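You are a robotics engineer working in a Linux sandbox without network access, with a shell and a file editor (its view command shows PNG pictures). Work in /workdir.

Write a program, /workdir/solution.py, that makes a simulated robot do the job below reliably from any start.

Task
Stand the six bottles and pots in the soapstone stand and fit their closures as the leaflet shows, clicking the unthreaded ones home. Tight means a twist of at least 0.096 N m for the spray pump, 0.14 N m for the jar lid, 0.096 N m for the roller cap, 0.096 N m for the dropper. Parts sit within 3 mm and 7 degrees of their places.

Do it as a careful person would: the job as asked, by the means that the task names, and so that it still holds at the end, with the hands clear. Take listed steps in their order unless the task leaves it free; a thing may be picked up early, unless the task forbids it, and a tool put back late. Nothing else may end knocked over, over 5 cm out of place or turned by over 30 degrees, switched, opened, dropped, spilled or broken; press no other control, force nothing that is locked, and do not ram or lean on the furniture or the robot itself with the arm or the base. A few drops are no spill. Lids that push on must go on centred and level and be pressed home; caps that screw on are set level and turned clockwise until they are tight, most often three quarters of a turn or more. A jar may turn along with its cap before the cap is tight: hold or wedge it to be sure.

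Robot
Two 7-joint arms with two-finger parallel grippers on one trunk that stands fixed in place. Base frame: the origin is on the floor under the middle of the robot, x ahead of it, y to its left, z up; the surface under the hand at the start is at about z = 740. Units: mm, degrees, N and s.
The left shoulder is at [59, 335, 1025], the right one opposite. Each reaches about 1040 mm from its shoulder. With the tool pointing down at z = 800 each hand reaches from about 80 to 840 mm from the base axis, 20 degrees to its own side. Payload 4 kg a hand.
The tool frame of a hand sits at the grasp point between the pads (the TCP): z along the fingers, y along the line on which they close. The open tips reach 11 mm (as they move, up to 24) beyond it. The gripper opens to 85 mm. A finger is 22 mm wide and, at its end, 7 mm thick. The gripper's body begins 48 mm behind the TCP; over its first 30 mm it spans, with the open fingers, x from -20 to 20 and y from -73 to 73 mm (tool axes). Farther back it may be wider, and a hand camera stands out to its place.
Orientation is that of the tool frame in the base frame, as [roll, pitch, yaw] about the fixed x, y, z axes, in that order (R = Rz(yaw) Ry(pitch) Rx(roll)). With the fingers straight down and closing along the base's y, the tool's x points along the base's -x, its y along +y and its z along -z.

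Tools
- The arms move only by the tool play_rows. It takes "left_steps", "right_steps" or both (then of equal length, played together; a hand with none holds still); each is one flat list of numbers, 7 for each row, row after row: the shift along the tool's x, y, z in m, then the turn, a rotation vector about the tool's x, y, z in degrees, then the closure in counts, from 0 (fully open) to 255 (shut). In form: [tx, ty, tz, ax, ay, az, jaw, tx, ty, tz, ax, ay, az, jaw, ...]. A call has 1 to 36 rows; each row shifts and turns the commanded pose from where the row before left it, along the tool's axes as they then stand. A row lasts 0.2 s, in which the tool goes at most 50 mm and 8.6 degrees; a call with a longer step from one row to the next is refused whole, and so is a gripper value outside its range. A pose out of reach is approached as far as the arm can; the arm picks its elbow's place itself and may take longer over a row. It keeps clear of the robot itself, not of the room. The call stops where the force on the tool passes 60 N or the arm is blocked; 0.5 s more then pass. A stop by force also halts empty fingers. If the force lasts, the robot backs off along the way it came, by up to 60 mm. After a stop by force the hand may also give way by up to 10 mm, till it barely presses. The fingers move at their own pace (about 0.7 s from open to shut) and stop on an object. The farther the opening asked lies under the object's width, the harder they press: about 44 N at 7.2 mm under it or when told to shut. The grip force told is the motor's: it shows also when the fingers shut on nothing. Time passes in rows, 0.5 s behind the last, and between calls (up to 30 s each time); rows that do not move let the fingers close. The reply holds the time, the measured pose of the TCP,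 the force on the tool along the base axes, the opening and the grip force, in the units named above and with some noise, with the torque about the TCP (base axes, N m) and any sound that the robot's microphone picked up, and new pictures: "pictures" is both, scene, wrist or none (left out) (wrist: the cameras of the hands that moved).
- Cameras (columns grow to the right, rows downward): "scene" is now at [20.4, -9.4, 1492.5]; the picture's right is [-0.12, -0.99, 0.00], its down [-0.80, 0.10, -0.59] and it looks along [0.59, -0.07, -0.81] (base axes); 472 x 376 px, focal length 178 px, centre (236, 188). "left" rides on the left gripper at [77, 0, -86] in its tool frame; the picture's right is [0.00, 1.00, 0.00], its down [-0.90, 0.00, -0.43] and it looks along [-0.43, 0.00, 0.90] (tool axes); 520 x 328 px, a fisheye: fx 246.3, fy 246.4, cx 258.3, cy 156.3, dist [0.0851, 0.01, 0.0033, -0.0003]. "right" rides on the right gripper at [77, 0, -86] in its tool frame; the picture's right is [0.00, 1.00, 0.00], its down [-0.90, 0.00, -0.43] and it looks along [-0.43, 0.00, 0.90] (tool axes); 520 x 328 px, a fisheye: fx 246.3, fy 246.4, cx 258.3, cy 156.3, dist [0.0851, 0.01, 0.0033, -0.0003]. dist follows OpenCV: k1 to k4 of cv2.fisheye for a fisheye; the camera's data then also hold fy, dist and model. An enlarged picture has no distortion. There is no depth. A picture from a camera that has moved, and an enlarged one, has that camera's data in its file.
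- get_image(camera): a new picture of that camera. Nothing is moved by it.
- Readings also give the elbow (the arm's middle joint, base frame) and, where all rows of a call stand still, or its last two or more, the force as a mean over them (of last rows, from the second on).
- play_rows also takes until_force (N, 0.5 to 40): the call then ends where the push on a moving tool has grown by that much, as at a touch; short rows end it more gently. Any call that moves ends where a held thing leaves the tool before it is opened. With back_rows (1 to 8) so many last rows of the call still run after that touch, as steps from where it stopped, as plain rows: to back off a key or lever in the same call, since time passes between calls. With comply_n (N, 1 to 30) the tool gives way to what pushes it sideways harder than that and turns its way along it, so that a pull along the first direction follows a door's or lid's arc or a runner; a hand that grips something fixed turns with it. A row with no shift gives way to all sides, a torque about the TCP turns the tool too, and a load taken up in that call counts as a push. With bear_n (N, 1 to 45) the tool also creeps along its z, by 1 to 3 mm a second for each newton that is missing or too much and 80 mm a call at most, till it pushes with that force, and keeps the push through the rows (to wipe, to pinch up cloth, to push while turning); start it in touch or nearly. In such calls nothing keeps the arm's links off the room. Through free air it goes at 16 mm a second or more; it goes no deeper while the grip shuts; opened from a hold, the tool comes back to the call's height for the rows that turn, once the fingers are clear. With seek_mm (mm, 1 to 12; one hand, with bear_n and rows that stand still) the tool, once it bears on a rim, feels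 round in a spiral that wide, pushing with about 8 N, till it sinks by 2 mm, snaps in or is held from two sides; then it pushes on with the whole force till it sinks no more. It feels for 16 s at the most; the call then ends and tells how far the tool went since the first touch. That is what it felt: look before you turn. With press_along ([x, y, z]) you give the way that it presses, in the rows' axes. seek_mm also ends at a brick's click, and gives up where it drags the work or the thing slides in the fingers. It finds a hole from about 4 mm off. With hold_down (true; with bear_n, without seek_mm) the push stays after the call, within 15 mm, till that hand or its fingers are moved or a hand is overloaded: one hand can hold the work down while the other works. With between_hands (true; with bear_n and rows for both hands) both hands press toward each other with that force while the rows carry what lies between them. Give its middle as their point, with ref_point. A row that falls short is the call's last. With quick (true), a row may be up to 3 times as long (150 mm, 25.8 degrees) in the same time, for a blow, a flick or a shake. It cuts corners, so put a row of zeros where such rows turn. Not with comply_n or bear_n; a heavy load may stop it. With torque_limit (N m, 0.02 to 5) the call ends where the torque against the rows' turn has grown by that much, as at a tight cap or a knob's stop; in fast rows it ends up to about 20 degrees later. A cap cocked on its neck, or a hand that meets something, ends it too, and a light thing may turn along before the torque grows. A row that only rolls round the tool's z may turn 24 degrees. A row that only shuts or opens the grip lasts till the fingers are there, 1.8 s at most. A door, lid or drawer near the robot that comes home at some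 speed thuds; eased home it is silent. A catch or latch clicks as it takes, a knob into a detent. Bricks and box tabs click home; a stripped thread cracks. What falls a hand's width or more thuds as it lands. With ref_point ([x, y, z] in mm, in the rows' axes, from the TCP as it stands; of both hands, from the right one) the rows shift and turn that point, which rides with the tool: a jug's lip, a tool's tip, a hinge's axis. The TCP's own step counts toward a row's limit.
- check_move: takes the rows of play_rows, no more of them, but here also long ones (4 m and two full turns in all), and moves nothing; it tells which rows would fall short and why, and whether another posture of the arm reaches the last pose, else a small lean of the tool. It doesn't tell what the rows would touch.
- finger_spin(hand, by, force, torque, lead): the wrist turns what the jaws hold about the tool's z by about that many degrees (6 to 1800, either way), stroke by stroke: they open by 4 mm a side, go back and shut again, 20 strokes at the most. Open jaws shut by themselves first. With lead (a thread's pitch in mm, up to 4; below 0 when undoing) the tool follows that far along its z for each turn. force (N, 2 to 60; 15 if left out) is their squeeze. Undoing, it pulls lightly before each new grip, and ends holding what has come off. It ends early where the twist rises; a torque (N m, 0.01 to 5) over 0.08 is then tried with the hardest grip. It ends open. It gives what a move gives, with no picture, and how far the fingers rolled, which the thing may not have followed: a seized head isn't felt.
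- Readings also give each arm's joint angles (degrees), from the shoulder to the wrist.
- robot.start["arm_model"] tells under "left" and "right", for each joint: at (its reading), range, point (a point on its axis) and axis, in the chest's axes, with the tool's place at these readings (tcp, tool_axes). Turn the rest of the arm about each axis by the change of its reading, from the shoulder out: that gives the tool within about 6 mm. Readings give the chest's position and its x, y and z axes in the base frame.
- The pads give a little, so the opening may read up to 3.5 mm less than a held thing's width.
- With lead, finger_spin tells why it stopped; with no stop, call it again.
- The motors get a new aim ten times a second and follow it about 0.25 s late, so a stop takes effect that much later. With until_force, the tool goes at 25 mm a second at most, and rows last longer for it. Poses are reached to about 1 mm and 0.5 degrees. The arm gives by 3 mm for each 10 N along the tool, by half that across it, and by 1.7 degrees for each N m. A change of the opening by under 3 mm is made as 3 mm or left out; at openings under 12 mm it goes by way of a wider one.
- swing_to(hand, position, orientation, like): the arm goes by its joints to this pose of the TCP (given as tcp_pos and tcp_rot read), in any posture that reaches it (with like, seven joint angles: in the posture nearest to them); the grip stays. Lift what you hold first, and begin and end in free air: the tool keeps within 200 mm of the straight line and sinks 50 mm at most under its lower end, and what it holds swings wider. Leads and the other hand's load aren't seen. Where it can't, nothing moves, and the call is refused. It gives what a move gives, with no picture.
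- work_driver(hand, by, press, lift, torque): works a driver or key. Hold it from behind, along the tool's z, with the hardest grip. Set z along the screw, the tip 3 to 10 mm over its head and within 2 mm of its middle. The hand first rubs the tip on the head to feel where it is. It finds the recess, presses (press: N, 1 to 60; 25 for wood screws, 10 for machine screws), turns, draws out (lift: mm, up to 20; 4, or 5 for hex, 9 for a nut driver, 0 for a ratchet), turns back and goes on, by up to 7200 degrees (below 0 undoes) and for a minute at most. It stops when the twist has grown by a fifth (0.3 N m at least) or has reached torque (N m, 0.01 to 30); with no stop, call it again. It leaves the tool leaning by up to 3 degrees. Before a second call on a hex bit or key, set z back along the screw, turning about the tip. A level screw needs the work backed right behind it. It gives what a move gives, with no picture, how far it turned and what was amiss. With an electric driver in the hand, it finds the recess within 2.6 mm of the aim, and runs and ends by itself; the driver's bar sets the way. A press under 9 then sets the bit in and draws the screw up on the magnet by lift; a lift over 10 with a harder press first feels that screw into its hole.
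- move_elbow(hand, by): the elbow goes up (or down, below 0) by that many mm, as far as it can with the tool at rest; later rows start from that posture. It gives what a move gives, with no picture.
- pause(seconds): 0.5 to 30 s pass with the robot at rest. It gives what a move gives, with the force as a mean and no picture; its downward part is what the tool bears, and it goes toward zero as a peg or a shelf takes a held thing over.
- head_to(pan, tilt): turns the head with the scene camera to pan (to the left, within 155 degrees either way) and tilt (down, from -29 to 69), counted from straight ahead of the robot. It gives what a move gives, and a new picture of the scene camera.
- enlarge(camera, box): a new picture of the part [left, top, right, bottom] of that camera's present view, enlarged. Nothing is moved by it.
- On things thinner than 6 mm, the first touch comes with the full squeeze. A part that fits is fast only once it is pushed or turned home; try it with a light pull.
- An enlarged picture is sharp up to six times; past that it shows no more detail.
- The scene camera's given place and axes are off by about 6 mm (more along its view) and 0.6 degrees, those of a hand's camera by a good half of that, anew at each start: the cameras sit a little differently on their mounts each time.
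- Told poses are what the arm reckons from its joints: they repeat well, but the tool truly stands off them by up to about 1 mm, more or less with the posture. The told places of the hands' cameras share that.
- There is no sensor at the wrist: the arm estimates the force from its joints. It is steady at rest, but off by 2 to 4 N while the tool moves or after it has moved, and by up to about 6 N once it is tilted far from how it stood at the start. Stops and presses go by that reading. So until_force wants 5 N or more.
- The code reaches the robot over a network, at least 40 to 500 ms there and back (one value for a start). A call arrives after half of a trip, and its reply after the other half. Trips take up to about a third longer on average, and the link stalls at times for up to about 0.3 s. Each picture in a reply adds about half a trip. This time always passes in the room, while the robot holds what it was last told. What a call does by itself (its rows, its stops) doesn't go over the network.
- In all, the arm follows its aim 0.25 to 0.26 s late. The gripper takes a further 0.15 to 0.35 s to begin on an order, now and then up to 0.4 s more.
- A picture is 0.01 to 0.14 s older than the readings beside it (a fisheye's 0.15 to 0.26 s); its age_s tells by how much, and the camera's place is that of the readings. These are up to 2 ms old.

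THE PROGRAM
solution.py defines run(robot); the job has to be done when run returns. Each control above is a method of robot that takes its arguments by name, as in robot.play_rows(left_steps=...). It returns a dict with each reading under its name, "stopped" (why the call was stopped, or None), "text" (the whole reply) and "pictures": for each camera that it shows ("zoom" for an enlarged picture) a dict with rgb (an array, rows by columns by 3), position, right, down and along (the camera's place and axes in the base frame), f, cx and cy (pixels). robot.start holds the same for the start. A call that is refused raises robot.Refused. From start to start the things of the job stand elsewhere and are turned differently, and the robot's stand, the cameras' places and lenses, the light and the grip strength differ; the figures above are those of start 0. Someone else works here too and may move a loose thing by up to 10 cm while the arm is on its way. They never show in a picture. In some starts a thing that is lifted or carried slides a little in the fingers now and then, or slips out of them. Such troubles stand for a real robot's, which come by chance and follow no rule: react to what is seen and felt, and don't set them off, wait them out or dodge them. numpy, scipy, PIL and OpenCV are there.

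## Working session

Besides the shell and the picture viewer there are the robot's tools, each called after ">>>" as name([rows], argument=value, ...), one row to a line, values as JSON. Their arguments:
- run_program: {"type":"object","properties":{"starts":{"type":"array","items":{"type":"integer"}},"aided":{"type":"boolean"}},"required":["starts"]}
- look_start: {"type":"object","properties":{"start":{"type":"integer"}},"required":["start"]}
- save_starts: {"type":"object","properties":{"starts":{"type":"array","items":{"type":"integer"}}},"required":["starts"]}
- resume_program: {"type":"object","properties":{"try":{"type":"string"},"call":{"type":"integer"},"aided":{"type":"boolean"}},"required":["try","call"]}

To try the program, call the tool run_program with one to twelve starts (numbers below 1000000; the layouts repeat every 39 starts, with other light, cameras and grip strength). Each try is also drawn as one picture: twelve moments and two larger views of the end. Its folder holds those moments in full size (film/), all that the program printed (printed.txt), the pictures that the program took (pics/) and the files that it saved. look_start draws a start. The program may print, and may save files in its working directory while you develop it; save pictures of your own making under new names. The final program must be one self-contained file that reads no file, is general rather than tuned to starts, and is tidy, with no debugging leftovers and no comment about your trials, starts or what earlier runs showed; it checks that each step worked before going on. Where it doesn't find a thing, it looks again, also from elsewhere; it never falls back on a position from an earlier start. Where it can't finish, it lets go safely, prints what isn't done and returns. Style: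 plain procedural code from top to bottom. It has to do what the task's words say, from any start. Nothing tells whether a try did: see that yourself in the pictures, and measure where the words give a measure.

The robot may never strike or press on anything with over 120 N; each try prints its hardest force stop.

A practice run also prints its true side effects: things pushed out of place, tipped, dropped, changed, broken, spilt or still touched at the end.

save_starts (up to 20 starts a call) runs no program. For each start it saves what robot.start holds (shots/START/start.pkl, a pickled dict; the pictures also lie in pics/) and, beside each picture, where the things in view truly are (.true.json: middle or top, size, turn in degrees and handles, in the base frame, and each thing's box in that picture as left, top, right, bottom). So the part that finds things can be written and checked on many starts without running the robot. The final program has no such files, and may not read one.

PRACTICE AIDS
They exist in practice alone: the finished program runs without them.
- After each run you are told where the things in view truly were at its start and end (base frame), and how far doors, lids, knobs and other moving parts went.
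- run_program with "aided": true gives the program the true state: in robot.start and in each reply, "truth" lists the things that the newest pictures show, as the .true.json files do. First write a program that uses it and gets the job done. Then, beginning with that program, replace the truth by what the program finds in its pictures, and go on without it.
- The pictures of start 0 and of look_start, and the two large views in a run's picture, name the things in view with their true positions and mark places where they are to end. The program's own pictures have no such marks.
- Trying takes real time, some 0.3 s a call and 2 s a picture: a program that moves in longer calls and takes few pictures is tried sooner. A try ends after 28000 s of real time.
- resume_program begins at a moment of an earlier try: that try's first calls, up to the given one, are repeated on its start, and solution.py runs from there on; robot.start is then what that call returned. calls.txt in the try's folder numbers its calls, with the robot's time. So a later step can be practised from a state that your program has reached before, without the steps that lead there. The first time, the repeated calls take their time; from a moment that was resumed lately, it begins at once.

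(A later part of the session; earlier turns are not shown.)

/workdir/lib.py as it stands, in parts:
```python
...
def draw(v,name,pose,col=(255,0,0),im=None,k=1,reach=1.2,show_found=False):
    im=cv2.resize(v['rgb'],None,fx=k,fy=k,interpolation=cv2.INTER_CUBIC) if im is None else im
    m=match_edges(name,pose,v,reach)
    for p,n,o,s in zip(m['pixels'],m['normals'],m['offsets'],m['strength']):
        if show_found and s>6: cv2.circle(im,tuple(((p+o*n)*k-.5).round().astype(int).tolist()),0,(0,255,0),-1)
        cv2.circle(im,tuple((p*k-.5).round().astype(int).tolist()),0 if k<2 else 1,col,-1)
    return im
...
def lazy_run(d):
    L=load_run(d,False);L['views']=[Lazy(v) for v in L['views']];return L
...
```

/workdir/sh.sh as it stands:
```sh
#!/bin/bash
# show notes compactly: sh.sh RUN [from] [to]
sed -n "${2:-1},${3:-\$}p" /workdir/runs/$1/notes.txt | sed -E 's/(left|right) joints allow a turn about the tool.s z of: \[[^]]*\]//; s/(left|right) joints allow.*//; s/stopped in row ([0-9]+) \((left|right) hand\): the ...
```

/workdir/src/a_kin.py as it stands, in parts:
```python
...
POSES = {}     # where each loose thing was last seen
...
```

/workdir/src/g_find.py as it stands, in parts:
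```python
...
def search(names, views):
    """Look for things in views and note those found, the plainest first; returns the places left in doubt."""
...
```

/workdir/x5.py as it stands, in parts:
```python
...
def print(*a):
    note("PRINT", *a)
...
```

View /tmp/p.png

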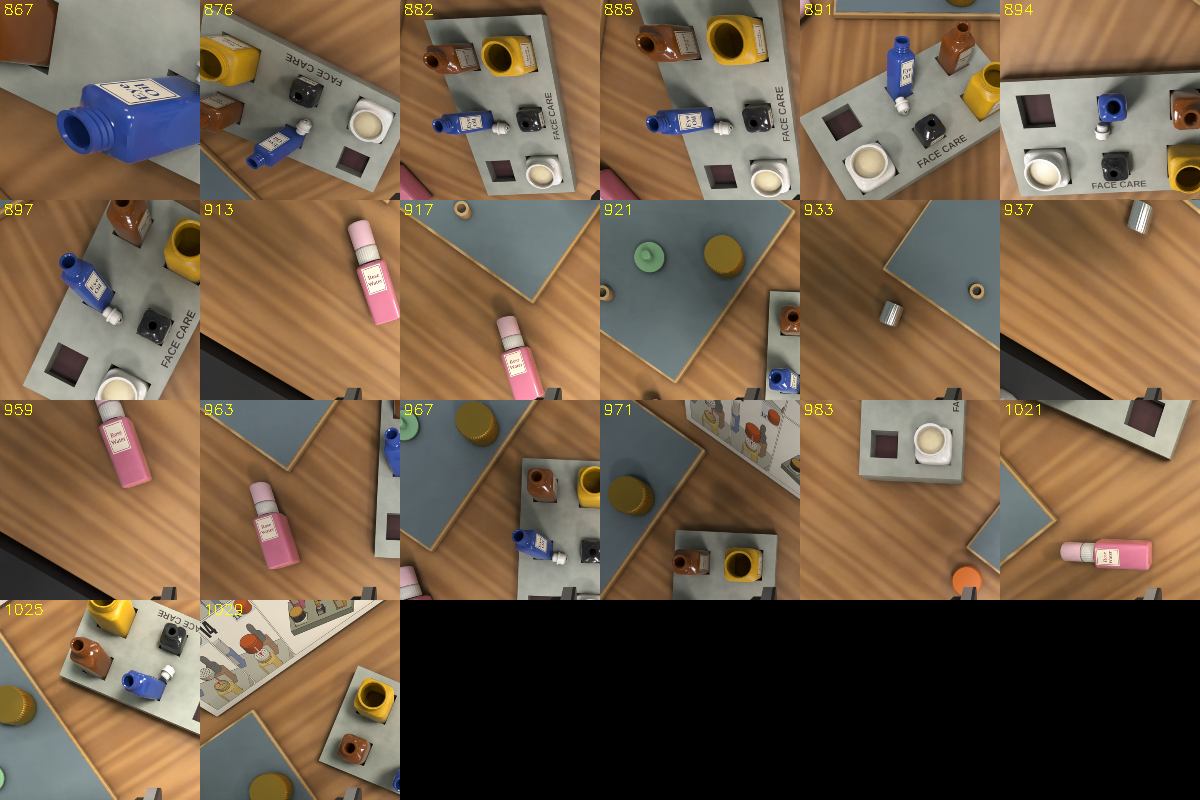

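```bash
cd /workdir && awk '$1>=176 && $1<=187' runs/024_start37/trace.txt | cut -c1-150; cat > t70.py <<'E'
exec(open('lib.py').read())
L=lazy_run('024_start37');V=L['views']
ims=[]
for k in (74,75,76,78,82,83):
    v=V[k];v['rgb'];POSES.clear();POSES.update(v['poses'])
    n='almond oil bottle';p=v['tool']@v['held'][1] if v.get('held') else POSES.get(n)
    im=draw(v,n,p) if p is not None else v['rgb'];ims.append(cv2.resize(im,(330,330)))
Image.fromarray(np.vstack([np.hstack(ims[:3]),np.hstack(ims[3:])])).save('/tmp/p.png')
E
python t70.py
```

```text
177 302.7 play r {'until_force': 9} [ 655.7 -500.3  789.4] F[1.1 0.1 0.4] w45.3/45 g0.2 J[-25.  52. -12.  77.   6.  43.  25.]  
178 304.1 play r  [ 655.7 -500.4  789.2] F[0.6 0.3 1.1] w31.9/28 g17.3 J[-25.  52. -12.  77.   6.  43.  26.]  
179 306.2 play r  [ 656.2 -500.3  813.7] F[0.1 0.4 0.7] w31.9/28 g17.1 J[-25.  50. -12.  76.   6.  47.  26.]  
182 309.9 play r  [ 655.7 -500.2  923.8] F[ 1.3  0.  -0.2] w31.9/28 g16.9 J[-26.  43. -14.  69.   5.  61.  25.]  
183 312.9 swin r  [ 688.3 -278.8  921.9] F[ 0.6  0.6 -1.2] w31.9/28 g16.9 J[-2. 48. -8. 58. -1. 72. 63.]  
184 315.8 swin r  [631.9 -46.5 924.1] F[0.7 0.3 0.2] w31.9/28 g17.1 J[ 21.  53.  -2.  46.  -8.  83. 101.]  
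185 317.4 play r  [631.  -46.3 823.1] F[ 0.   1.  -0.6] w31.9/28 g17.5 J[ 20.  57.  -3.  56.  -7.  68. 103.]  
```

View /tmp/p.png

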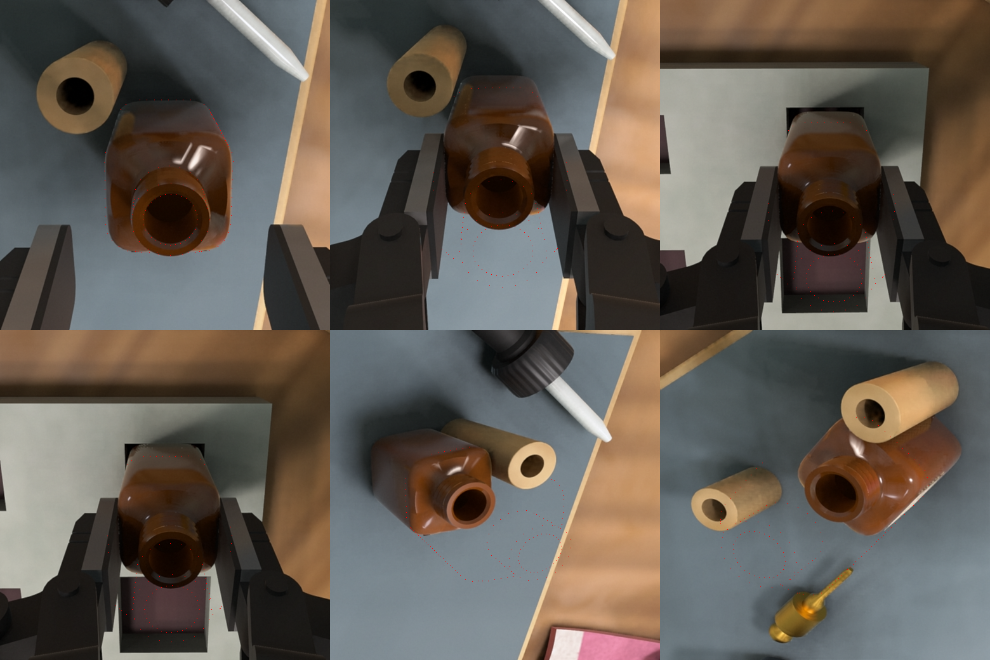

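```bash
cd /workdir && cat > t71.py <<'E'
import re,glob,collections
import numpy as np
D=collections.defaultdict(list)
for f in sorted(glob.glob('runs/02[14]_*/notes.txt')):
    name=None;s=f.split('/')[1].replace('_start','.')[1:]
    for l in open(f):
        m=re.search(r'CHECKPOINT begin (.*)',l)
        if m: name=m[1]
        m=re.search(r'v\d+ down \[(.*?)\]',l)
        if m: D[name].append((float(m[1].split()[2]),s))
for n,v in D.items():
    z=np.array([a for a,_ in v]);med=np.median(z)
    print(n[:14].ljust(14),len(z),'med %.1f min %.1f'%(med,z.min()),'hi:',' '.join(f'{a:.1f}@{s}' for a,s in sorted(v) if a>med+1.3))
E
python t71.py; grep -h " hold " runs/02[14]_*/notes.txt | awk '{for(i=5;i<=NF;i++) if ($i ~ /^-?[0-9]\.[0-9]+$/) {if ($(i+1)<0.15) print; break}}' | cut -c1-110
```

```text
almond oil bot 27 med -0.1 min -0.5 hi: 1.3@24.2 19.5@24.37 19.7@24.37 19.8@24.37
roller bottle  32 med 0.8 min -0.4 hi: 2.3@21.20 3.1@21.20 3.5@21.20 3.8@21.20 3.8@21.20 8.3@24.28 8.8@21.15 11.1@21.12 11.9@24.37
rose water bot 28 med 0.1 min -1.3 hi: 7.8@21.25 7.8@21.8 8.5@24.19 10.7@24.19 10.8@21.23
powder shaker  26 med 0.0 min -0.9 hi: 1.7@21.0 8.6@21.12 9.4@21.4
kohl pot       28 med -0.3 min -0.8 hi: 7.8@21.25 8.2@21.5 10.3@21.5 10.6@24.38
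cream jar      29 med 0.1 min -1.1 hi: 7.0@21.20 8.7@24.37 9.9@21.4 10.1@24.29 11.0@24.31
spray pump     23 med 5.9 min 3.7 hi: 7.3@24.28 7.6@24.36
spray nozzle   22 med 5.8 min 4.9 hi: 
spray cap      22 med 2.2 min 1.2 hi: 5.4@21.8 6.0@24.28 6.3@24.26
roller ball in 23 med 2.0 min 0.2 hi: 4.1@24.36 5.1@24.2 5.8@21.3 5.9@21.0 6.3@24.37 6.4@24.28 7.0@24.34 7.4@24.29 7.8@21.22 8.3@24.32
roller cap     17 med 7.0 min 5.1 hi: 
dropper        24 med 6.0 min 5.4 hi: 7.5@21.22
inner disc     23 med 1.2 min 0.5 hi: 2.8@24.28 4.0@24.37
jar lid        23 med 5.5 min 4.5 hi: 7.5@24.28
kohl stick     23 med 1.2 min 0.8 hi: 2.6@24.19 2.9@21.25 2.9@24.32 3.1@24.35
sifter         24 med 1.1 min 0.3 hi: 3.3@21.12
shaker cap     24 med 1.0 min 0.6 hi: 
804 1255s v212 hold roller cap -0.32 -0.32 [ 0.01  0.08 -0.02] [ 0.02 -0.    0.02] 23.60
743 1169s v220 hold roller ball insert 0.11 0.11 [ 0.44 -0.    0.4 ] [-0.   -0.11  0.  ] 14.00
1295 2188s v288 hold kohl stick 0.13 0.13 [0.05 0.34 0.04] [-0.09  0.05  0.11] 14.70
1302 2202s v289 hold kohl stick 0.13 0.13 [-0.07  0.36  0.01] [ 0.04  0.03 -0.05] 14.70
763 1258s v199 hold roller ball insert 0.12 0.12 [-0.03  0.14  0.04] [-0.01 -0.15  0.01] 14.10
341 546s v106 hold rose water bottle 0.12 0.12 [-0.12  0.06 -0.04] [-0.01 -0.01  0.03] 35.90
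703 1258s v185 hold roller cap 0.10 0.10 [1.27 0.1  0.71] [ 0.   -0.75  0.01] 23.70
647 1073s v169 hold roller ball insert 0.01 0.01 [-0.12  0.21 -0.11] [-0.   -0.04  0.01] 16.40
368 676s v121 hold rose water bottle 0.10 0.10 [-0.54  0.01 -0.18] [ 0.   -0.04  0.  ] 36.00
928 1766s v239 hold roller ball insert 0.13 0.13 [-0.03  0.02  0.06] [ 0.   -0.04  0.01] 16.00
785 1440s v213 hold roller ball insert 0.02 0.02 [0.01 0.06 0.03] [ 0.   -0.03 -0.  ] 16.00
389 627s v117 hold rose water bottle 0.12 0.12 [ 0.22 -0.04  0.35] [-0.06  0.11  0.04] 36.10
1295 2311s v291 hold kohl stick 0.13 0.13 [ 0.05  0.57 -0.05] [-0.23  0.13  0.2 ] 14.30
1306 2330s v292 hold kohl stick 0.14 0.14 [0.05 0.25 0.02] [-0.15  0.03  0.12] 14.30
293 431s v99 hold rose water bottle 0.13 0.13 [-0.13 -0.43  0.24] [-0.25 -0.4   0.06] 36.00
181 308s v76 hold almond oil bottle -0.27 -0.27 [0.3  0.04 0.07] [0.03 0.88 0.01] 31.90
187 319s v77 hold almond oil bottle -0.16 -0.16 [-0.4  -0.1  -0.29] [-0.07  0.17 -0.02] 31.90
193 326s v78 hold almond oil bottle -0.15 -0.15 [0.38 0.02 0.04] [0.03 0.51 0.01] 31.90
198 333s v79 hold almond oil bottle -0.19 -0.19 [ 0.22 -0.04  0.06] [0.02 0.39 0.  ] 31.90
```

```bash
cd /workdir && for s in 0 3 22; do echo "=== $s"; W=120 ./sh.sh 021_start$s | awk '/plan roller ball insert [lr] / && !f {f=1} /inspect roller cap/ {f=0} f' | grep -v "PRINT\|hunt\|arrive\|last look\|stack\|press \(5\|12\|21\|31\) \|plan\|TRUE" | cut -d' ' -f4- | tr '\n' ';' | sed 's/roller ball insert/RBI/g; s/ False//g' | cut -c1-1000; echo; done; grep -l seek_mm runs/*/solution.py | head -3; grep -h "seek\|felt" runs/*/trace.txt | head -3 | cut -c1-400
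```

```text
=== 0
grip RBI 17.00 14.00 44.00 (0.70 0.30 -2.80);hold RBI 0.26 0.32 [-1.83 -0.15 4.05] [0.02 -0.11 -0.01] 14.00;hold RBI 0.36 0.36 [-0.4 0.09 -0.11] [-0.01 -0.05 0.01] 14.00;seat RBI (0.78 0.75) [-0.02 0.37 -0.01] [0.01 -0. -0.01];down [0.48 0.62 5.93] [1.2 0.7 -0.9] 14.00;press 9 [0.4 -0.1 -0.1] [0.3 -0.7 10.2];press 15 [0.4 0.1 -0.2] [0.6 -1.4 15. ];press 22 [0.2 -0.2 -0.3] [1.2 -1.2 20.6];press 30 [0.5 0.2 -1. ] [0.1 -2.6 29.4];press 38 [-0.4 0. -1.4] [0.7 -1.6 36.7];heard: snap;press 45 [-1.1 -1.1 -11.9] [1.2 -2.3 30. ] True;pressed [0.19 0.04 -5.57] [-0.2 -1.7 6.2] 13.50 True;seated RBI 0.63 (0.13 -0.00 0.56) ;

=== 3
grip RBI 17.00 16.40 41.10 (1.00 2.50 1.80);hold RBI 0.39 0.39 [-0.57 0.15 -0.22] [0.02 0.11 0.06] 16.40;hold RBI 0.47 0.47 [-0.54 -0.09 -0.14] [0.01 -0.01 0.04] 16.40;put down 12.99 [0.46 0.24 1. ];inspect RBI 0.54 <[551.4 19.8 750. ] t100.1> (0.54 0.54);grip RBI 17.00 14.10 41.10 (-0.20 -2.60 0.70);hold RBI 0.15 0.20 [-0.7 -0.04 4.63] [-0. -1.39 0. ] 14.10;REFUSED [20.5 35.6 -5.6 116.5 61.8 -11.2 34.2] [31.21 31.84 -3.45 108.4 74.41 23.69 78.56] (right);hold RBI 0.12 0.12 [-0.03 0.14 0.04] [-0.01 -0.15 0.01] 14.10;seat RBI (0.80 0.74) [0.37 0.19 0.01] [0.01 -0.03 0.05];down [0.77 -0.14 5.85] [-0.4 -0.3 0.8] 14.10;press 9 [0.1 -0.2 -5.9] [0. -1. 5.3];press 15 [1.8 0. -6.6] [0.2 -2.1 14. ];press 22 [1. 0.3 -7. ] [-0.1 -2.2 20.5];heard: snap;press 30 [1.5 0. -8. ] [0.2 -1.3 26.7] True;pressed [1.17 -0.27 -1.49] [2.5 -1.2 5.7] 14.50 True;seated RBI 0.58 (0.23 -0.24 0.22) ;

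=== 22
grip RBI 17.00 14.30 47.40 (1.80 -0.50 -0.50);hold RBI 0.21 0.21 [0.59 -0.07 0.49] [-0.02 -0.03 0.02] 14.30;hold RBI 0.17 0.17 [-0.47 0.05 -0.32] [0.01 0.12 -0.01] 14.30;seat RBI (0.66 0.74) [-0.5 -1.16 0.1 ] [0.04 0.01 0. ];down [1.01 -0.54 7.82] [1. -0.3 -0.1] 14.30;press 9 [0.2 -0.4 -0.3] [0.2 -0.8 8.2];press 15 [0.5 -0.6 -0.8] [0. -0.3 13.7];heard: snap;press 22 [-0.9 2.5 -8.3] [-0.4 3.3 11.9] True;pressed [0.41 0.93 -0.02] [-0.4 4. 4.7] 14.30 True;seated RBI 0.59 (0.11 1.49 0.83) ;
```

```bash
cd /workdir && wc -l src/*.py && cat src/k_job.py
```

```text
   164 src/a_kin.py
   244 src/b_shapes.py
   259 src/c_motion.py
    92 src/d_camera.py
    84 src/e_room.py
   160 src/f_edges.py
   341 src/g_find.py
   126 src/g_look.py
   214 src/h_track.py
   253 src/i_plan.py
   178 src/j_hands.py
   334 src/k_job.py
  2449 total


def home(name):
    """Where a part belongs."""
    if name in POCKETS:
        return POSES["stand"] @ frame(np.eye(3), [*POCKETS[name], -STAND["depth"]])
    return POSES[SEATS[name][0]] @ frame(np.eye(3), UP * SEATS[name][1])


def base_of(name):
    return name if name in POCKETS else base_of(SEATS[name][0])


def entry(name):
    """How high over its place a part is clear of what it goes into or over."""
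    if name in POCKETS:
        return STAND["depth"]
    tops = [placed(POSES[part], UP * PARTS[part]["height"])[2] for part in DONE if base_of(part) == base_of(name)]
    return max(tops) - home(name)[2, 3]


def misfit(name):
    """How far a part is beside its place and over it, and how much it leans."""
    offset = bounds(name, POSES[name])[0] - bounds(name, home(name))[0]
    return np.linalg.norm(offset[:2]), offset[2], angle_between(POSES[name][:3, 2], UP)


def is_on_seat(name):
    """Whether a part sits squarely in its pocket or on its neck, home or not."""
    if name not in POSES:
        return False
    aside, above, tilt = misfit(name)
    facing = name not in LABELLED or POSES[name][:3, 1] @ home(name)[:3, 1] > 0.9
    return aside < 3.5 and -4 < above < (3 if name in POCKETS else 10) and tilt < 8 and facing


def plan_fitting(name):
    """The move that takes a part straight to its place, or None."""
    if name not in SLEEVED and angle_between(POSES[name][:3, 2], UP) > 20:
        return None
    goals = home(name)[None] if name in LABELLED else spun(home(name), 4 if name in POCKETS else 24)
    return plan_move(name, goals, 95 if name in SLEEVED else 32, entry(name) + 20)


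def plan_detour(name):
    """A move that leaves a part where it can be taken on from: to its place, or else to be stood up; or None."""
    here = POSES[name]
    for lying in (False, True):
        for plan in parkings(name, lying):
            POSES[name] = shifted(plan["rest"], -0.7 * UP)
            onward = next(parkings(name, False), None) if lying and name not in SLEEVED else plan_fitting(name)
            POSES[name] = here
            if onward:
                return plan
    return None


def make_room(name):
    """Put a loose neighbour that is in the way somewhere else, or else push the part itself; False if neither can be done."""
    skin, ease = placed(POSES[name], PARTS[name]["skin"]), grip_ease(name, POSES[name])
    gaps = {part: prism_distance(skin, np.array(part_prisms(part, POSES[part]))).min()
            for part in GRIPS if part in POSES and part not in DONE and part != name}
    for part in sorted(gaps, key=gaps.get):
        if gaps[part] < 70 and grip_ease(name, POSES[name], [part]) > 2 * ease + 0.3:
            locate(part)
            plan = next(itertools.chain(parkings(part, False), parkings(part, True)), None)
            if plan:
                note("plan", name, "moves " + part)
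                park(part, plan)
                locate(part)
                return True
    plan = plan_nudge(name)
    if plan:
        note("plan", name, f"nudge {plan['hand'][0]} {plan['push'].round()} lean {lean_of(plan['start']):.0f}")
        nudge(name, plan)
    return plan is not None


def fetch(name):
    """Get a part into a hand and over its place, putting it down on the way to grip it anew if need be."""
    for _ in range(6):
        locate(name)
        plan = plan_fitting(name)
        detour = None if plan else plan_detour(name)
        note("plan", name, plan and describe(plan), detour and describe(detour))
        if plan:
            take(name, plan, entry(name) + 20)
            return plan["hand"]
        if detour:
            park(name, detour)
        elif not make_room(name):
            break
    raise Setback(f"there is no way to grip the {name}")


def look_at_seat(hand, name):
    """From over its place, see how a part sits in the hand and where its place is."""
    if name in POCKETS:
        host, loose = "stand", (2, 2, 0.2, 0.02, 0.02, 0.3)
        view = check_hold(hand, corners(shifted(home(name), UP * STAND["depth"]), (60, 60)))
    else:
        host, loose = SEATS[name][0], (1, 1, 0.2, 0.2, 0.2, 0.5)
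        view = check_hold(hand, ball(*bounds(host, POSES[host])))
    seen = fit(host, POSES[host], [view], (3, 2, 1.2), loose)
    note("seat", name, support(host, seen, [view]), seen[:3, 3] - POSES[host][:3, 3], turn_between(POSES[host], seen))
    POSES[host] = seen


def aim(hand, height):
    """The tool pose that has the part in the hand some height over its place, turned as little as can be."""
    name, held = HELD[hand]
    now, goal = tool(hand) @ held, home(name)
    if PARTS[name]["square"]:
        goal = max(spun(goal, 4), key=lambda option: option[:3, 0] @ now[:3, 0])
    else:
        goal = goal @ frame(turn(UP * turn_between(goal, now)[2]), [0, 0, 0])
    return shifted(goal @ inverse(held), UP * height)


def height_left(hand):
    name, held = HELD[hand]
    return float((tool(hand) @ held)[2, 3] - home(name)[2, 3])


def log_state(tag, hand):
    off = (tool(hand) @ HELD[hand][1])[:3, 3] - home(HELD[hand][0])[:3, 3] if hand in HELD else tool(hand)[:3, 3]
    note(tag, off, np.array(NOW[hand + "_wrist_force"]), width(hand), LINK["clicked"])


def lower(hand, name):
    """Let the part in the hand down into its pocket or onto its neck until it bears."""
    for force in (7, 11, 15):
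        look_at_seat(hand, name)
        if height_left(hand) > entry(name) + 3 or force > 7:
            glide(hand, aim(hand, min(entry(name) + 5, height_left(hand))), 5)
        if height_left(hand) > 32 and feel(hand, aim(hand, 24), force, 3) < 1.5:
            look_at_seat(hand, name)
        feel(hand, aim(hand, -5), force, 1.5)
        log_state("down", hand)
        if height_left(hand) < (5.5 if name in POCKETS else 8.5):
            return
        glide(hand, shifted(tool(hand), UP * 7), 5)
    raise Setback(f"the {name} does not go in")


def press(hand, depth, more=0.0):
    """Push straight down, harder step by step until it clicks or has sunk by some depth, and ease off again.

    The arm gives sideways under the load; the rows make up for that as it grows and wanes.
    Where the hardest push is not enough, the hand is sent down by some more."""
    start, at_ease, axes = tool(hand), force_on(hand), tool(hand)[:3, :3]
    forces, last, made_up = [9, 15, 22, 30, 38, 45, 45], 9, np.zeros(3)
    while forces:
        force = forces.pop(0)
        if force == 22 and JAWS[hand] > 0:
            set_jaws(hand, 0)
        aside = ((start - tool(hand))[:3, 3] + 0.15 * (force_on(hand) - at_ease)) * [1, 1, 0]
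        aside += (made_up + aside) * (force - last) / max(last, 15)
        play(hand, [[*aside @ axes / 3, 0, 0, 0]] * 3, bear_n=force, press_along=(-axes[2]).tolist())
        note("  press", force, tool(hand)[:3, 3] - start[:3, 3], force_on(hand), LINK["clicked"])
        if more and force == last == 45 and not LINK["clicked"]:
            play(hand, [[*-axes[2] * more / 2, 0, 0, 0]] * 2 + [np.zeros(6)] * 2)
        if force >= last and (not forces or LINK["clicked"] or start[2, 3] - tool(hand)[2, 3] > depth):
            forces = [eased for eased in (31, 21, 12, 5) if eased < force - 3]
        last, made_up = force, made_up + aside


def follow_stack(bottle, views):
    """Note how a bottle has shifted in its pocket, with all that is on it."""
    shift = (fit(bottle, POSES[bottle], views, (3, 2, 1.2), (1.5, 1.5, 0.1, 0.1, 0.1, 1)) - POSES[bottle])[:3, 3] * [1, 1, 0]
    note("  stack", shift)
    for part in DONE:
        if base_of(part) == bottle:
            POSES[part] = shifted(POSES[part], shift)


def look_seated(name):
    """See how a part sits at its place; it is forgotten if it isn't there."""
    centre, radius = bounds(name, shifted(home(name), 3 * UP))
    views = close_views(nearer_hand(centre), centre, radius + 10, 3, [name, "stand"])
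    if name in SEATS:
        follow_stack(base_of(name), views)
    square = level(frame(POSES[name][:3, :3], home(name)[:3, 3]))
    mouth = frame(np.eye(3), square[:3, 3] + UP * entry(name))
    cocked = [shifted(mouth @ frame(turn(turn(UP * side)[:, 0] * tilt), [0, 0, 0]) @ inverse(mouth) @ square, UP * tilt / 3.5)
              for side in range(0, 360, 45) for tilt in (14, 28)]
    best = (-1.0, None)
    for guesses_of_pose in ([POSES[name], square, shifted(square, 5 * UP), shifted(square, 10 * UP)], cocked):
        if best[0] < 2 * plausible(name):
            poses = [fit(name, pose, views, (4, 3, 2, 1.2), (3, 3, 4, 3, 3, 3)) for pose in guesses_of_pose]
            best = max([best] + [(merit(name, pose, views) - 0.003 * angle_between(pose[:3, 2], UP), pose) for pose in poses],
                       key=lambda pair: pair[0])
    score, POSES[name] = best
    note("seated", name, score, misfit(name), turn_between(home(name), POSES[name])[2] if name in POCKETS else "")
    if score < 0.8 * plausible(name):
        forget(name)
        raise Setback(f"the {name} is not in its place")
    if name in LABELLED:
        POSES[name] = turned_to_label(name, POSES[name], views)


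def set_in(name):
    """Bring a part to its place and leave it there, pressed home if it goes without turning."""
    hand = fetch(name)
    LINK["clicked"] = False
    lower(hand, name)
    checkpoint("down " + name)
    if name in SEATS and not SEATS[name][2]:
        press(hand, max(height_left(hand), 0) + 3.5)
        log_state("pressed", hand)
    let_go(hand)
    look_seated(name)


def plan_upright(name, height, opening, widest):
    """Hand, pose and posture for the fingers to stand on a part's axis, and how far they can turn clockwise from there."""
    point = np.array([*bounds(name, POSES[name])[0][:2], height])
    yaws, options = np.arange(360, 0, -10), []
    for hand, lean in itertools.product(HANDS, (0, 2, 4, 6, 9)):
        tilt = turn(lean * unit(np.cross(UP, ARMS[hand]["point"][1] - point)))
        poses = np.array([backed(frame(tilt @ hand_down(yaw), point), tip_reach(opening)) for yaw in yaws])
        prisms = obstacles(skip=[part for part in [*DONE, name] if base_of(part) == base_of(name)])
        gaps = np.min([nearest(backed(poses, back), hand_points(opening + 12), prisms, 14).min(axis=1)
                       for back in (-7, 20, BACK)], axis=0)
        joints, cost = best_postures(hand, poses, angles(hand), obstacles(hand))
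        for k, steps in itertools.product(np.nonzero(np.isfinite(cost))[0], range(min(2, widest // 10), widest // 10 + 1)):
            gap = np.take(gaps, range(k, k + steps + 1 + (steps > 0)), mode="wrap").min()
            if gap > 3 and joints[k, 6] + 10 * steps < ARMS[hand]["range"][6, 1] - 35:
                options.append((cost[k] + 1.2 * lean - gap / 3 + 25 / (steps + 1), hand, poses[k], joints[k], 10 * steps))
    for _, hand, pose, near, stroke in sorted(options, key=lambda option: option[0])[:60]:
        stops = way_in(hand, pose, near, [backed(pose, BACK)])
        if stops and free_way(hand, (tool(hand), angles(hand)), stops[0], hand_clusters(opening + 12), obstacles(hand)):
            note("upright", name, hand, lean_of(pose), stroke, stops[0][1].round())
            return hand, pose, stops[0][1], stroke
    raise Setback(f"no hand gets over the {name}")


def push_home(name):
    """Press a part home with the shut fingers on its top; a pointed one is gripped instead every other time."""
    PUSHED.append(name)
    low, high = GRIPS[name][0]
    size = 2 * PARTS[name]["radius"] if name in POINTED and PUSHED.count(name) % 2 else 0
    level = max(low + 1, high - 10) if size else PARTS[name]["height"]
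    hand, pose, posture, _ = plan_upright(name, POSES[name][2, 3] + level, size, 0)
    engage(hand)
    set_jaws(hand, size and size + 12)
    travel(hand, backed(pose, BACK), posture)
    if size:
        reach_round(hand, name, pose)
        squeeze(hand, size)
    if size or feel(hand, backed(pose, -8), 6, 2) > 1.5:
        press(hand, 6, 2.5 * (PUSHED.count(name) > 1))
    set_jaws(hand, size and size + 12)
    glide(hand, backed(pose, BACK), 15)


def screw(name):
    """Turn a closure that sits on its neck until it is tight; if it jams while still high, undo it."""
    size, pitch = 2 * PARTS[name]["radius"], 4 if PARTS[name]["radius"] > 20 else 3
    low, high = GRIPS[name][0]
    start = POSES[name][2, 3]
    hand, pose, posture, stroke = plan_upright(name, start + max(low + 4.5, high - 16), size, 120)
    engage(hand)
    set_jaws(hand, size + 12)
    travel(hand, backed(pose, BACK), posture)
    reach_round(hand, name, pose)
    turned = stops = 0
    while stops < 2 and turned < 1500:
        reply = call("finger_spin", hand=hand, by=stroke, lead=pitch, force=15, torque=1.8 * SEATS[name][2])
        turned += reply["fingers rolled"]
        stops = stops + 1 if reply["stopped"] else 0
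        note("  spin", reply["fingers rolled"], reply["strokes"], (inverse(pose) @ tool(hand))[:3, 3], (reply["stopped"] or "")[:140])
        sunk = np.clip(turned / 360 * pitch, 0, max(start - home(name)[2, 3], 0))
        back = shifted(pose, -UP * sunk)
        play(hand, rows_between(tool(hand), back, 10, 8))
    note("screwed", name, turned, stops)
    if stops:
        squeeze(hand, size)
        play(hand, [[0, 0, 0, 0, 0, -2]] * 2)
        set_jaws(hand, size + 12)
    glide(hand, backed(tool(hand), BACK), 15)
    if not stops:
        raise Setback(f"the {name} does not get tight")


def install(name):
    """Bring a part home from wherever it is, and see that it is."""
    LINK["clicked"] = False
    if is_on_seat(name):
        look_seated(name)
    if not is_on_seat(name):
        set_in(name)
        if not is_on_seat(name):
            raise Setback(f"the {name} does not sit right")
    if name in SEATS and (SEATS[name][2] or not LINK["clicked"]):
        (screw if SEATS[name][2] else push_home)(name)
        look_seated(name)
    if not is_on_seat(name) or misfit(name)[1] > 2.8 and not LINK["clicked"]:
        raise Setback(f"the {name} is not home")
    POSES[name] = level(frame(POSES[name][:3, :3], [*bounds(name, POSES[name])[0][:2], home(name)[2, 3]]))
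    DONE.append(name)


def is_due(name):
    """Whether a part is still to be fitted, with all that goes under it in place."""
    stack = [part for part in [*POCKETS, *SEATS] if base_of(part) == base_of(name)]
    return name not in DONE and all(part in DONE for part in stack[:stack.index(name)])


def attempt(step, *arguments):
    """Try a step; after a setback, free the hands. True if it worked."""
    try:
        step(*arguments)
        return True
    except Setback as setback:
        print(f"Setback: {setback}.")
    try:
        recover()
    except Setback as setback:
        print(f"Setback: {setback}.")
    return False


def run(robot):
    begin(robot)
    if any(attempt(look_over, pan) for pan in (0, -12, 12)):
        for name in [*POCKETS, *SEATS] * 2:
            for _ in range(5):
                if is_due(name) and not attempt(install, name):
                    attempt(check_stand)
    for hand in HANDS:
        attempt(rest, hand)
    undone = [name for name in [*POCKETS, *SEATS] if name not in DONE]
    print(f"Not done: {', '.join(undone)}." if undone else "All parts are in place.")
```

```bash
cd /workdir && cat src/j_hands.py
```

```text
def squeeze(hand, size):
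    """Close the jaws on a part: lightly on a wide one, and hard on a narrow one, which offers little hold."""
    set_jaws(hand, size - 3.5 if size > 20 else 0)
    if not size - 5 < width(hand) < size + 3.5:
        raise Setback(f"the jaws closed to {width(hand):.0f} mm on {size:.0f} mm")


def centred(held, level):
    """A part's pose in the tool frame once the jaws have closed on it at some height along its axis."""
    point = placed(held, UP * level)
    axis = unit(held[:3, 2] * [1, 0, 1])
    across = unit(np.cross(axis, [0, 1, 0]))
    sides = [np.c_[across, np.cross(axis, across), axis] @ turn(UP * spin) for spin in range(0, 360, 90)]
    rotation = max(sides, key=lambda side: side[:, 0] @ held[:3, 0])
    return frame(rotation, point * [1, 0, 1] - rotation @ UP * level)


def reach_round(hand, name, pose):
    """Bring the open fingers round a part."""
    if feel(hand, pose, 9) > 2.5:
        raise Setback(f"the fingers met something on the way to the {name}")


def pick(name, plan):
    """Take hold of a part, after a last look at it."""
    hand, grip, start = plan["hand"], plan["grip"], plan["start"]
    engage(hand)
    set_jaws(hand, plan["size"] + plan["play"])
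    travel(hand, backed(start @ grip, BACK), plan["posture"])
    settle()
    centre, radius = bounds(name, start)
    view = photograph(hand, ball(centre, radius + 8))
    pose = fit(name, start, [view], (3, 2, 1.2), (1.5, 1.5, 0.4, 0.4, 0.4, 0.8))
    note("last look", name, merit(name, pose, [view]), pose[:3, 3] - start[:3, 3], turn_between(start, pose))
    if merit(name, pose, [view]) < 0.4 * plausible(name):
        SNAGS.append(start @ grip)
        raise Setback(f"the {name} is not where it was")
    try:
        reach_round(hand, name, pose @ grip)
        note("arrive", (inverse(pose @ grip) @ tool(hand))[:3, 3], turn_between(pose @ grip, tool(hand)))
        squeeze(hand, plan["size"])
    except Setback:
        SNAGS.append(pose @ grip)
        set_jaws(hand, plan["size"] + plan["play"])
        feel(hand, backed(pose @ grip, BACK), 20)
        raise
    note("grip", name, plan["size"], width(hand), NOW[hand + "_finger_force"], NOW[hand + "_wrist_force"])
    held = centred(inverse(tool(hand)) @ pose, placed(grip, UP * (tip_reach(plan["size"]) - 6))[2])
    if not PARTS[name]["square"]:
        held = max(spun(held, 4), key=lambda option: option[:3, 0] @ grip[0, :3])
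    HELD[hand], GRIPPED[hand], TAKEN[hand] = (name, held), held, tool(hand) @ held
    del POSES[name]


def is_empty(hand):
    """Whether the jaws hold nothing; if they have gone slack, they are closed further to be sure."""
    if JAWS[hand] > 0 and NOW[hand + "_finger_force"] < 8:
        set_jaws(hand, 0)
    return width(hand) < 5


def check_hold(hand, also=np.zeros((0, 3))):
    """Look at the part in the hand and note how it sits there, slid or not; returns the view."""
    name, held = HELD[hand][0], GRIPPED[hand]
    settle()
    if is_empty(hand):
        raise Setback(f"the {name} has slipped out")
    was, axes = tool(hand) @ held, tool(hand)[:3, :3]
    centre, radius = bounds(name, was)
    view = photograph(hand, np.r_[ball(centre, radius + 6), also])
    pose = fit(name, was, [view], (3, 2, 1.2), (1, 0.4, 1, 0.5, 1.5, 0.5), axes)
    best = first = (merit(name, pose, [view]), pose)
    sinking = unit(axes[:, 1] * axes[2, 1] - UP)
    pivot = frame(np.eye(3), placed(tool(hand), UP * (tip_reach(width(hand)) - 8)))
    for slide, twist in itertools.product((0, 4, 8, 12), (0, -8, 8)):
        guess = shifted(pivot @ frame(turn(axes[:, 1] * twist), [0, 0, 0]) @ inverse(pivot) @ was, slide * sinking)
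        pose = fit(name, guess, [view], (4, 3, 2, 1.2), (2, 0.4, 2, 0.5, 3, 0.5), axes)
        score = merit(name, pose, [view]) - 0.1 - 0.012 * angle_between(pose[:3, 2], was[:3, 2])
        if score > max(best[0], plausible(name)):
            best = (score, pose)
    new = inverse(tool(hand)) @ best[1]
    note("hold", name, first[0], best[0], placed(new, PARTS[name]["middle"]) - placed(held, PARTS[name]["middle"]),
         held[:3, :3] @ turn_between(held, new), width(hand))
    if np.linalg.norm(placed(new, PARTS[name]["middle"]) - placed(held, PARTS[name]["middle"])) > 1.8:
        GRIPPED[hand] = new
    HELD[hand] = view["held"] = (name, new)
    return view


def let_go(hand):
    """Open the jaws a little and draw the hand back."""
    if is_empty(hand):
        raise Setback(f"the {HELD[hand][0]} has slipped out")
    name, held = HELD.pop(hand)
    POSES[name] = tool(hand) @ held
    set_jaws(hand, min(85, width(hand) + 9))
    glide(hand, backed(tool(hand), BACK), 15)


def lift(hand):
    name, held = HELD[hand]
    glide(hand, shifted(tool(hand), UP * lift_height(name, tool(hand) @ held)), 10)


def carry(hand, goal, rise, near):
    """Bring the part in the hand to some height over a goal, in a posture near a given one."""
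    over = shifted(goal @ inverse(HELD[hand][1]), UP * rise)
    posture, cost = (row[0] for row in best_postures(hand, [over], near, obstacles(hand)))
    travel(hand, over, posture if np.isfinite(cost) else None)


def put_down(hand, goal):
    """Set the part in the hand down on what is below it, at about a goal."""
    check_hold(hand)
    goal = goal @ inverse(HELD[hand][1])
    glide(hand, shifted(goal, UP * 10), 10)
    touched = feel(hand, shifted(goal, -UP * 12), 6, 1.5)
    note("put down", touched, tool(hand)[:3, 3] - goal[:3, 3])
    let_go(hand)


def take(name, plan, rise):
    """Pick a part up and bring it over the goal of a plan."""
    hand = plan["hand"]
    pick(name, plan)
    lift(hand)
    check_hold(hand)
    try:
        carry(hand, plan["goal"], rise, plan["over"])
    except Setback:
        SNAGS.append(plan["start"] @ plan["grip"])
        raise


def park(name, plan):
    take(name, plan, 25)
    put_down(plan["hand"], plan["goal"])
    POSES[name] = plan["rest"]


def nudge(name, plan):
    """Push a part along the table with the shut fingers."""
    hand, start, way = plan["hand"], plan["start"], unit(plan["push"])
    engage(hand)
    set_jaws(hand, 0)
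    travel(hand, backed(start, BACK), plan["posture"])
    if feel(hand, start, 7) < 2.5:
        feel(hand, shifted(tool(hand), plan["push"] + 4 * way), 8, 3)
        POSES[name] = shifted(POSES[name], way * max(0, way @ (tool(hand) - start)[:3, 3] - 4))
        glide(hand, shifted(tool(hand), -3 * way + UP), 5)
    note("nudged", name, plan["push"], (tool(hand) - start)[:3, 3])
    glide(hand, backed(tool(hand), BACK), 15)


def recover():
    """After a setback, leave both hands empty and in free air."""
    for hand in list(HELD):
        name = HELD[hand][0]
        try:
            settle()
            if not is_empty(hand):
                lift(hand)
                carry(hand, TAKEN[hand], 25, angles(hand))
                put_down(hand, TAKEN[hand])
        except Setback:
            settle()
        if hand in HELD and not is_empty(hand):
            feel(hand, shifted(tool(hand), UP * (ROOM["top"] - tool(hand)[2, 3])), 6)
            POSES[name] = tool(hand) @ HELD.pop(hand)[1]
            set_jaws(hand, min(85, width(hand) + 9))
        elif hand in HELD:
            POSES[name] = tool(hand) @ HELD.pop(hand)[1]
            forget(name)
    for hand in HANDS:
        if tool(hand)[2, 3] < ROOM["top"] + 150:
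            feel(hand, shifted(tool(hand), UP * 60), 15)
```

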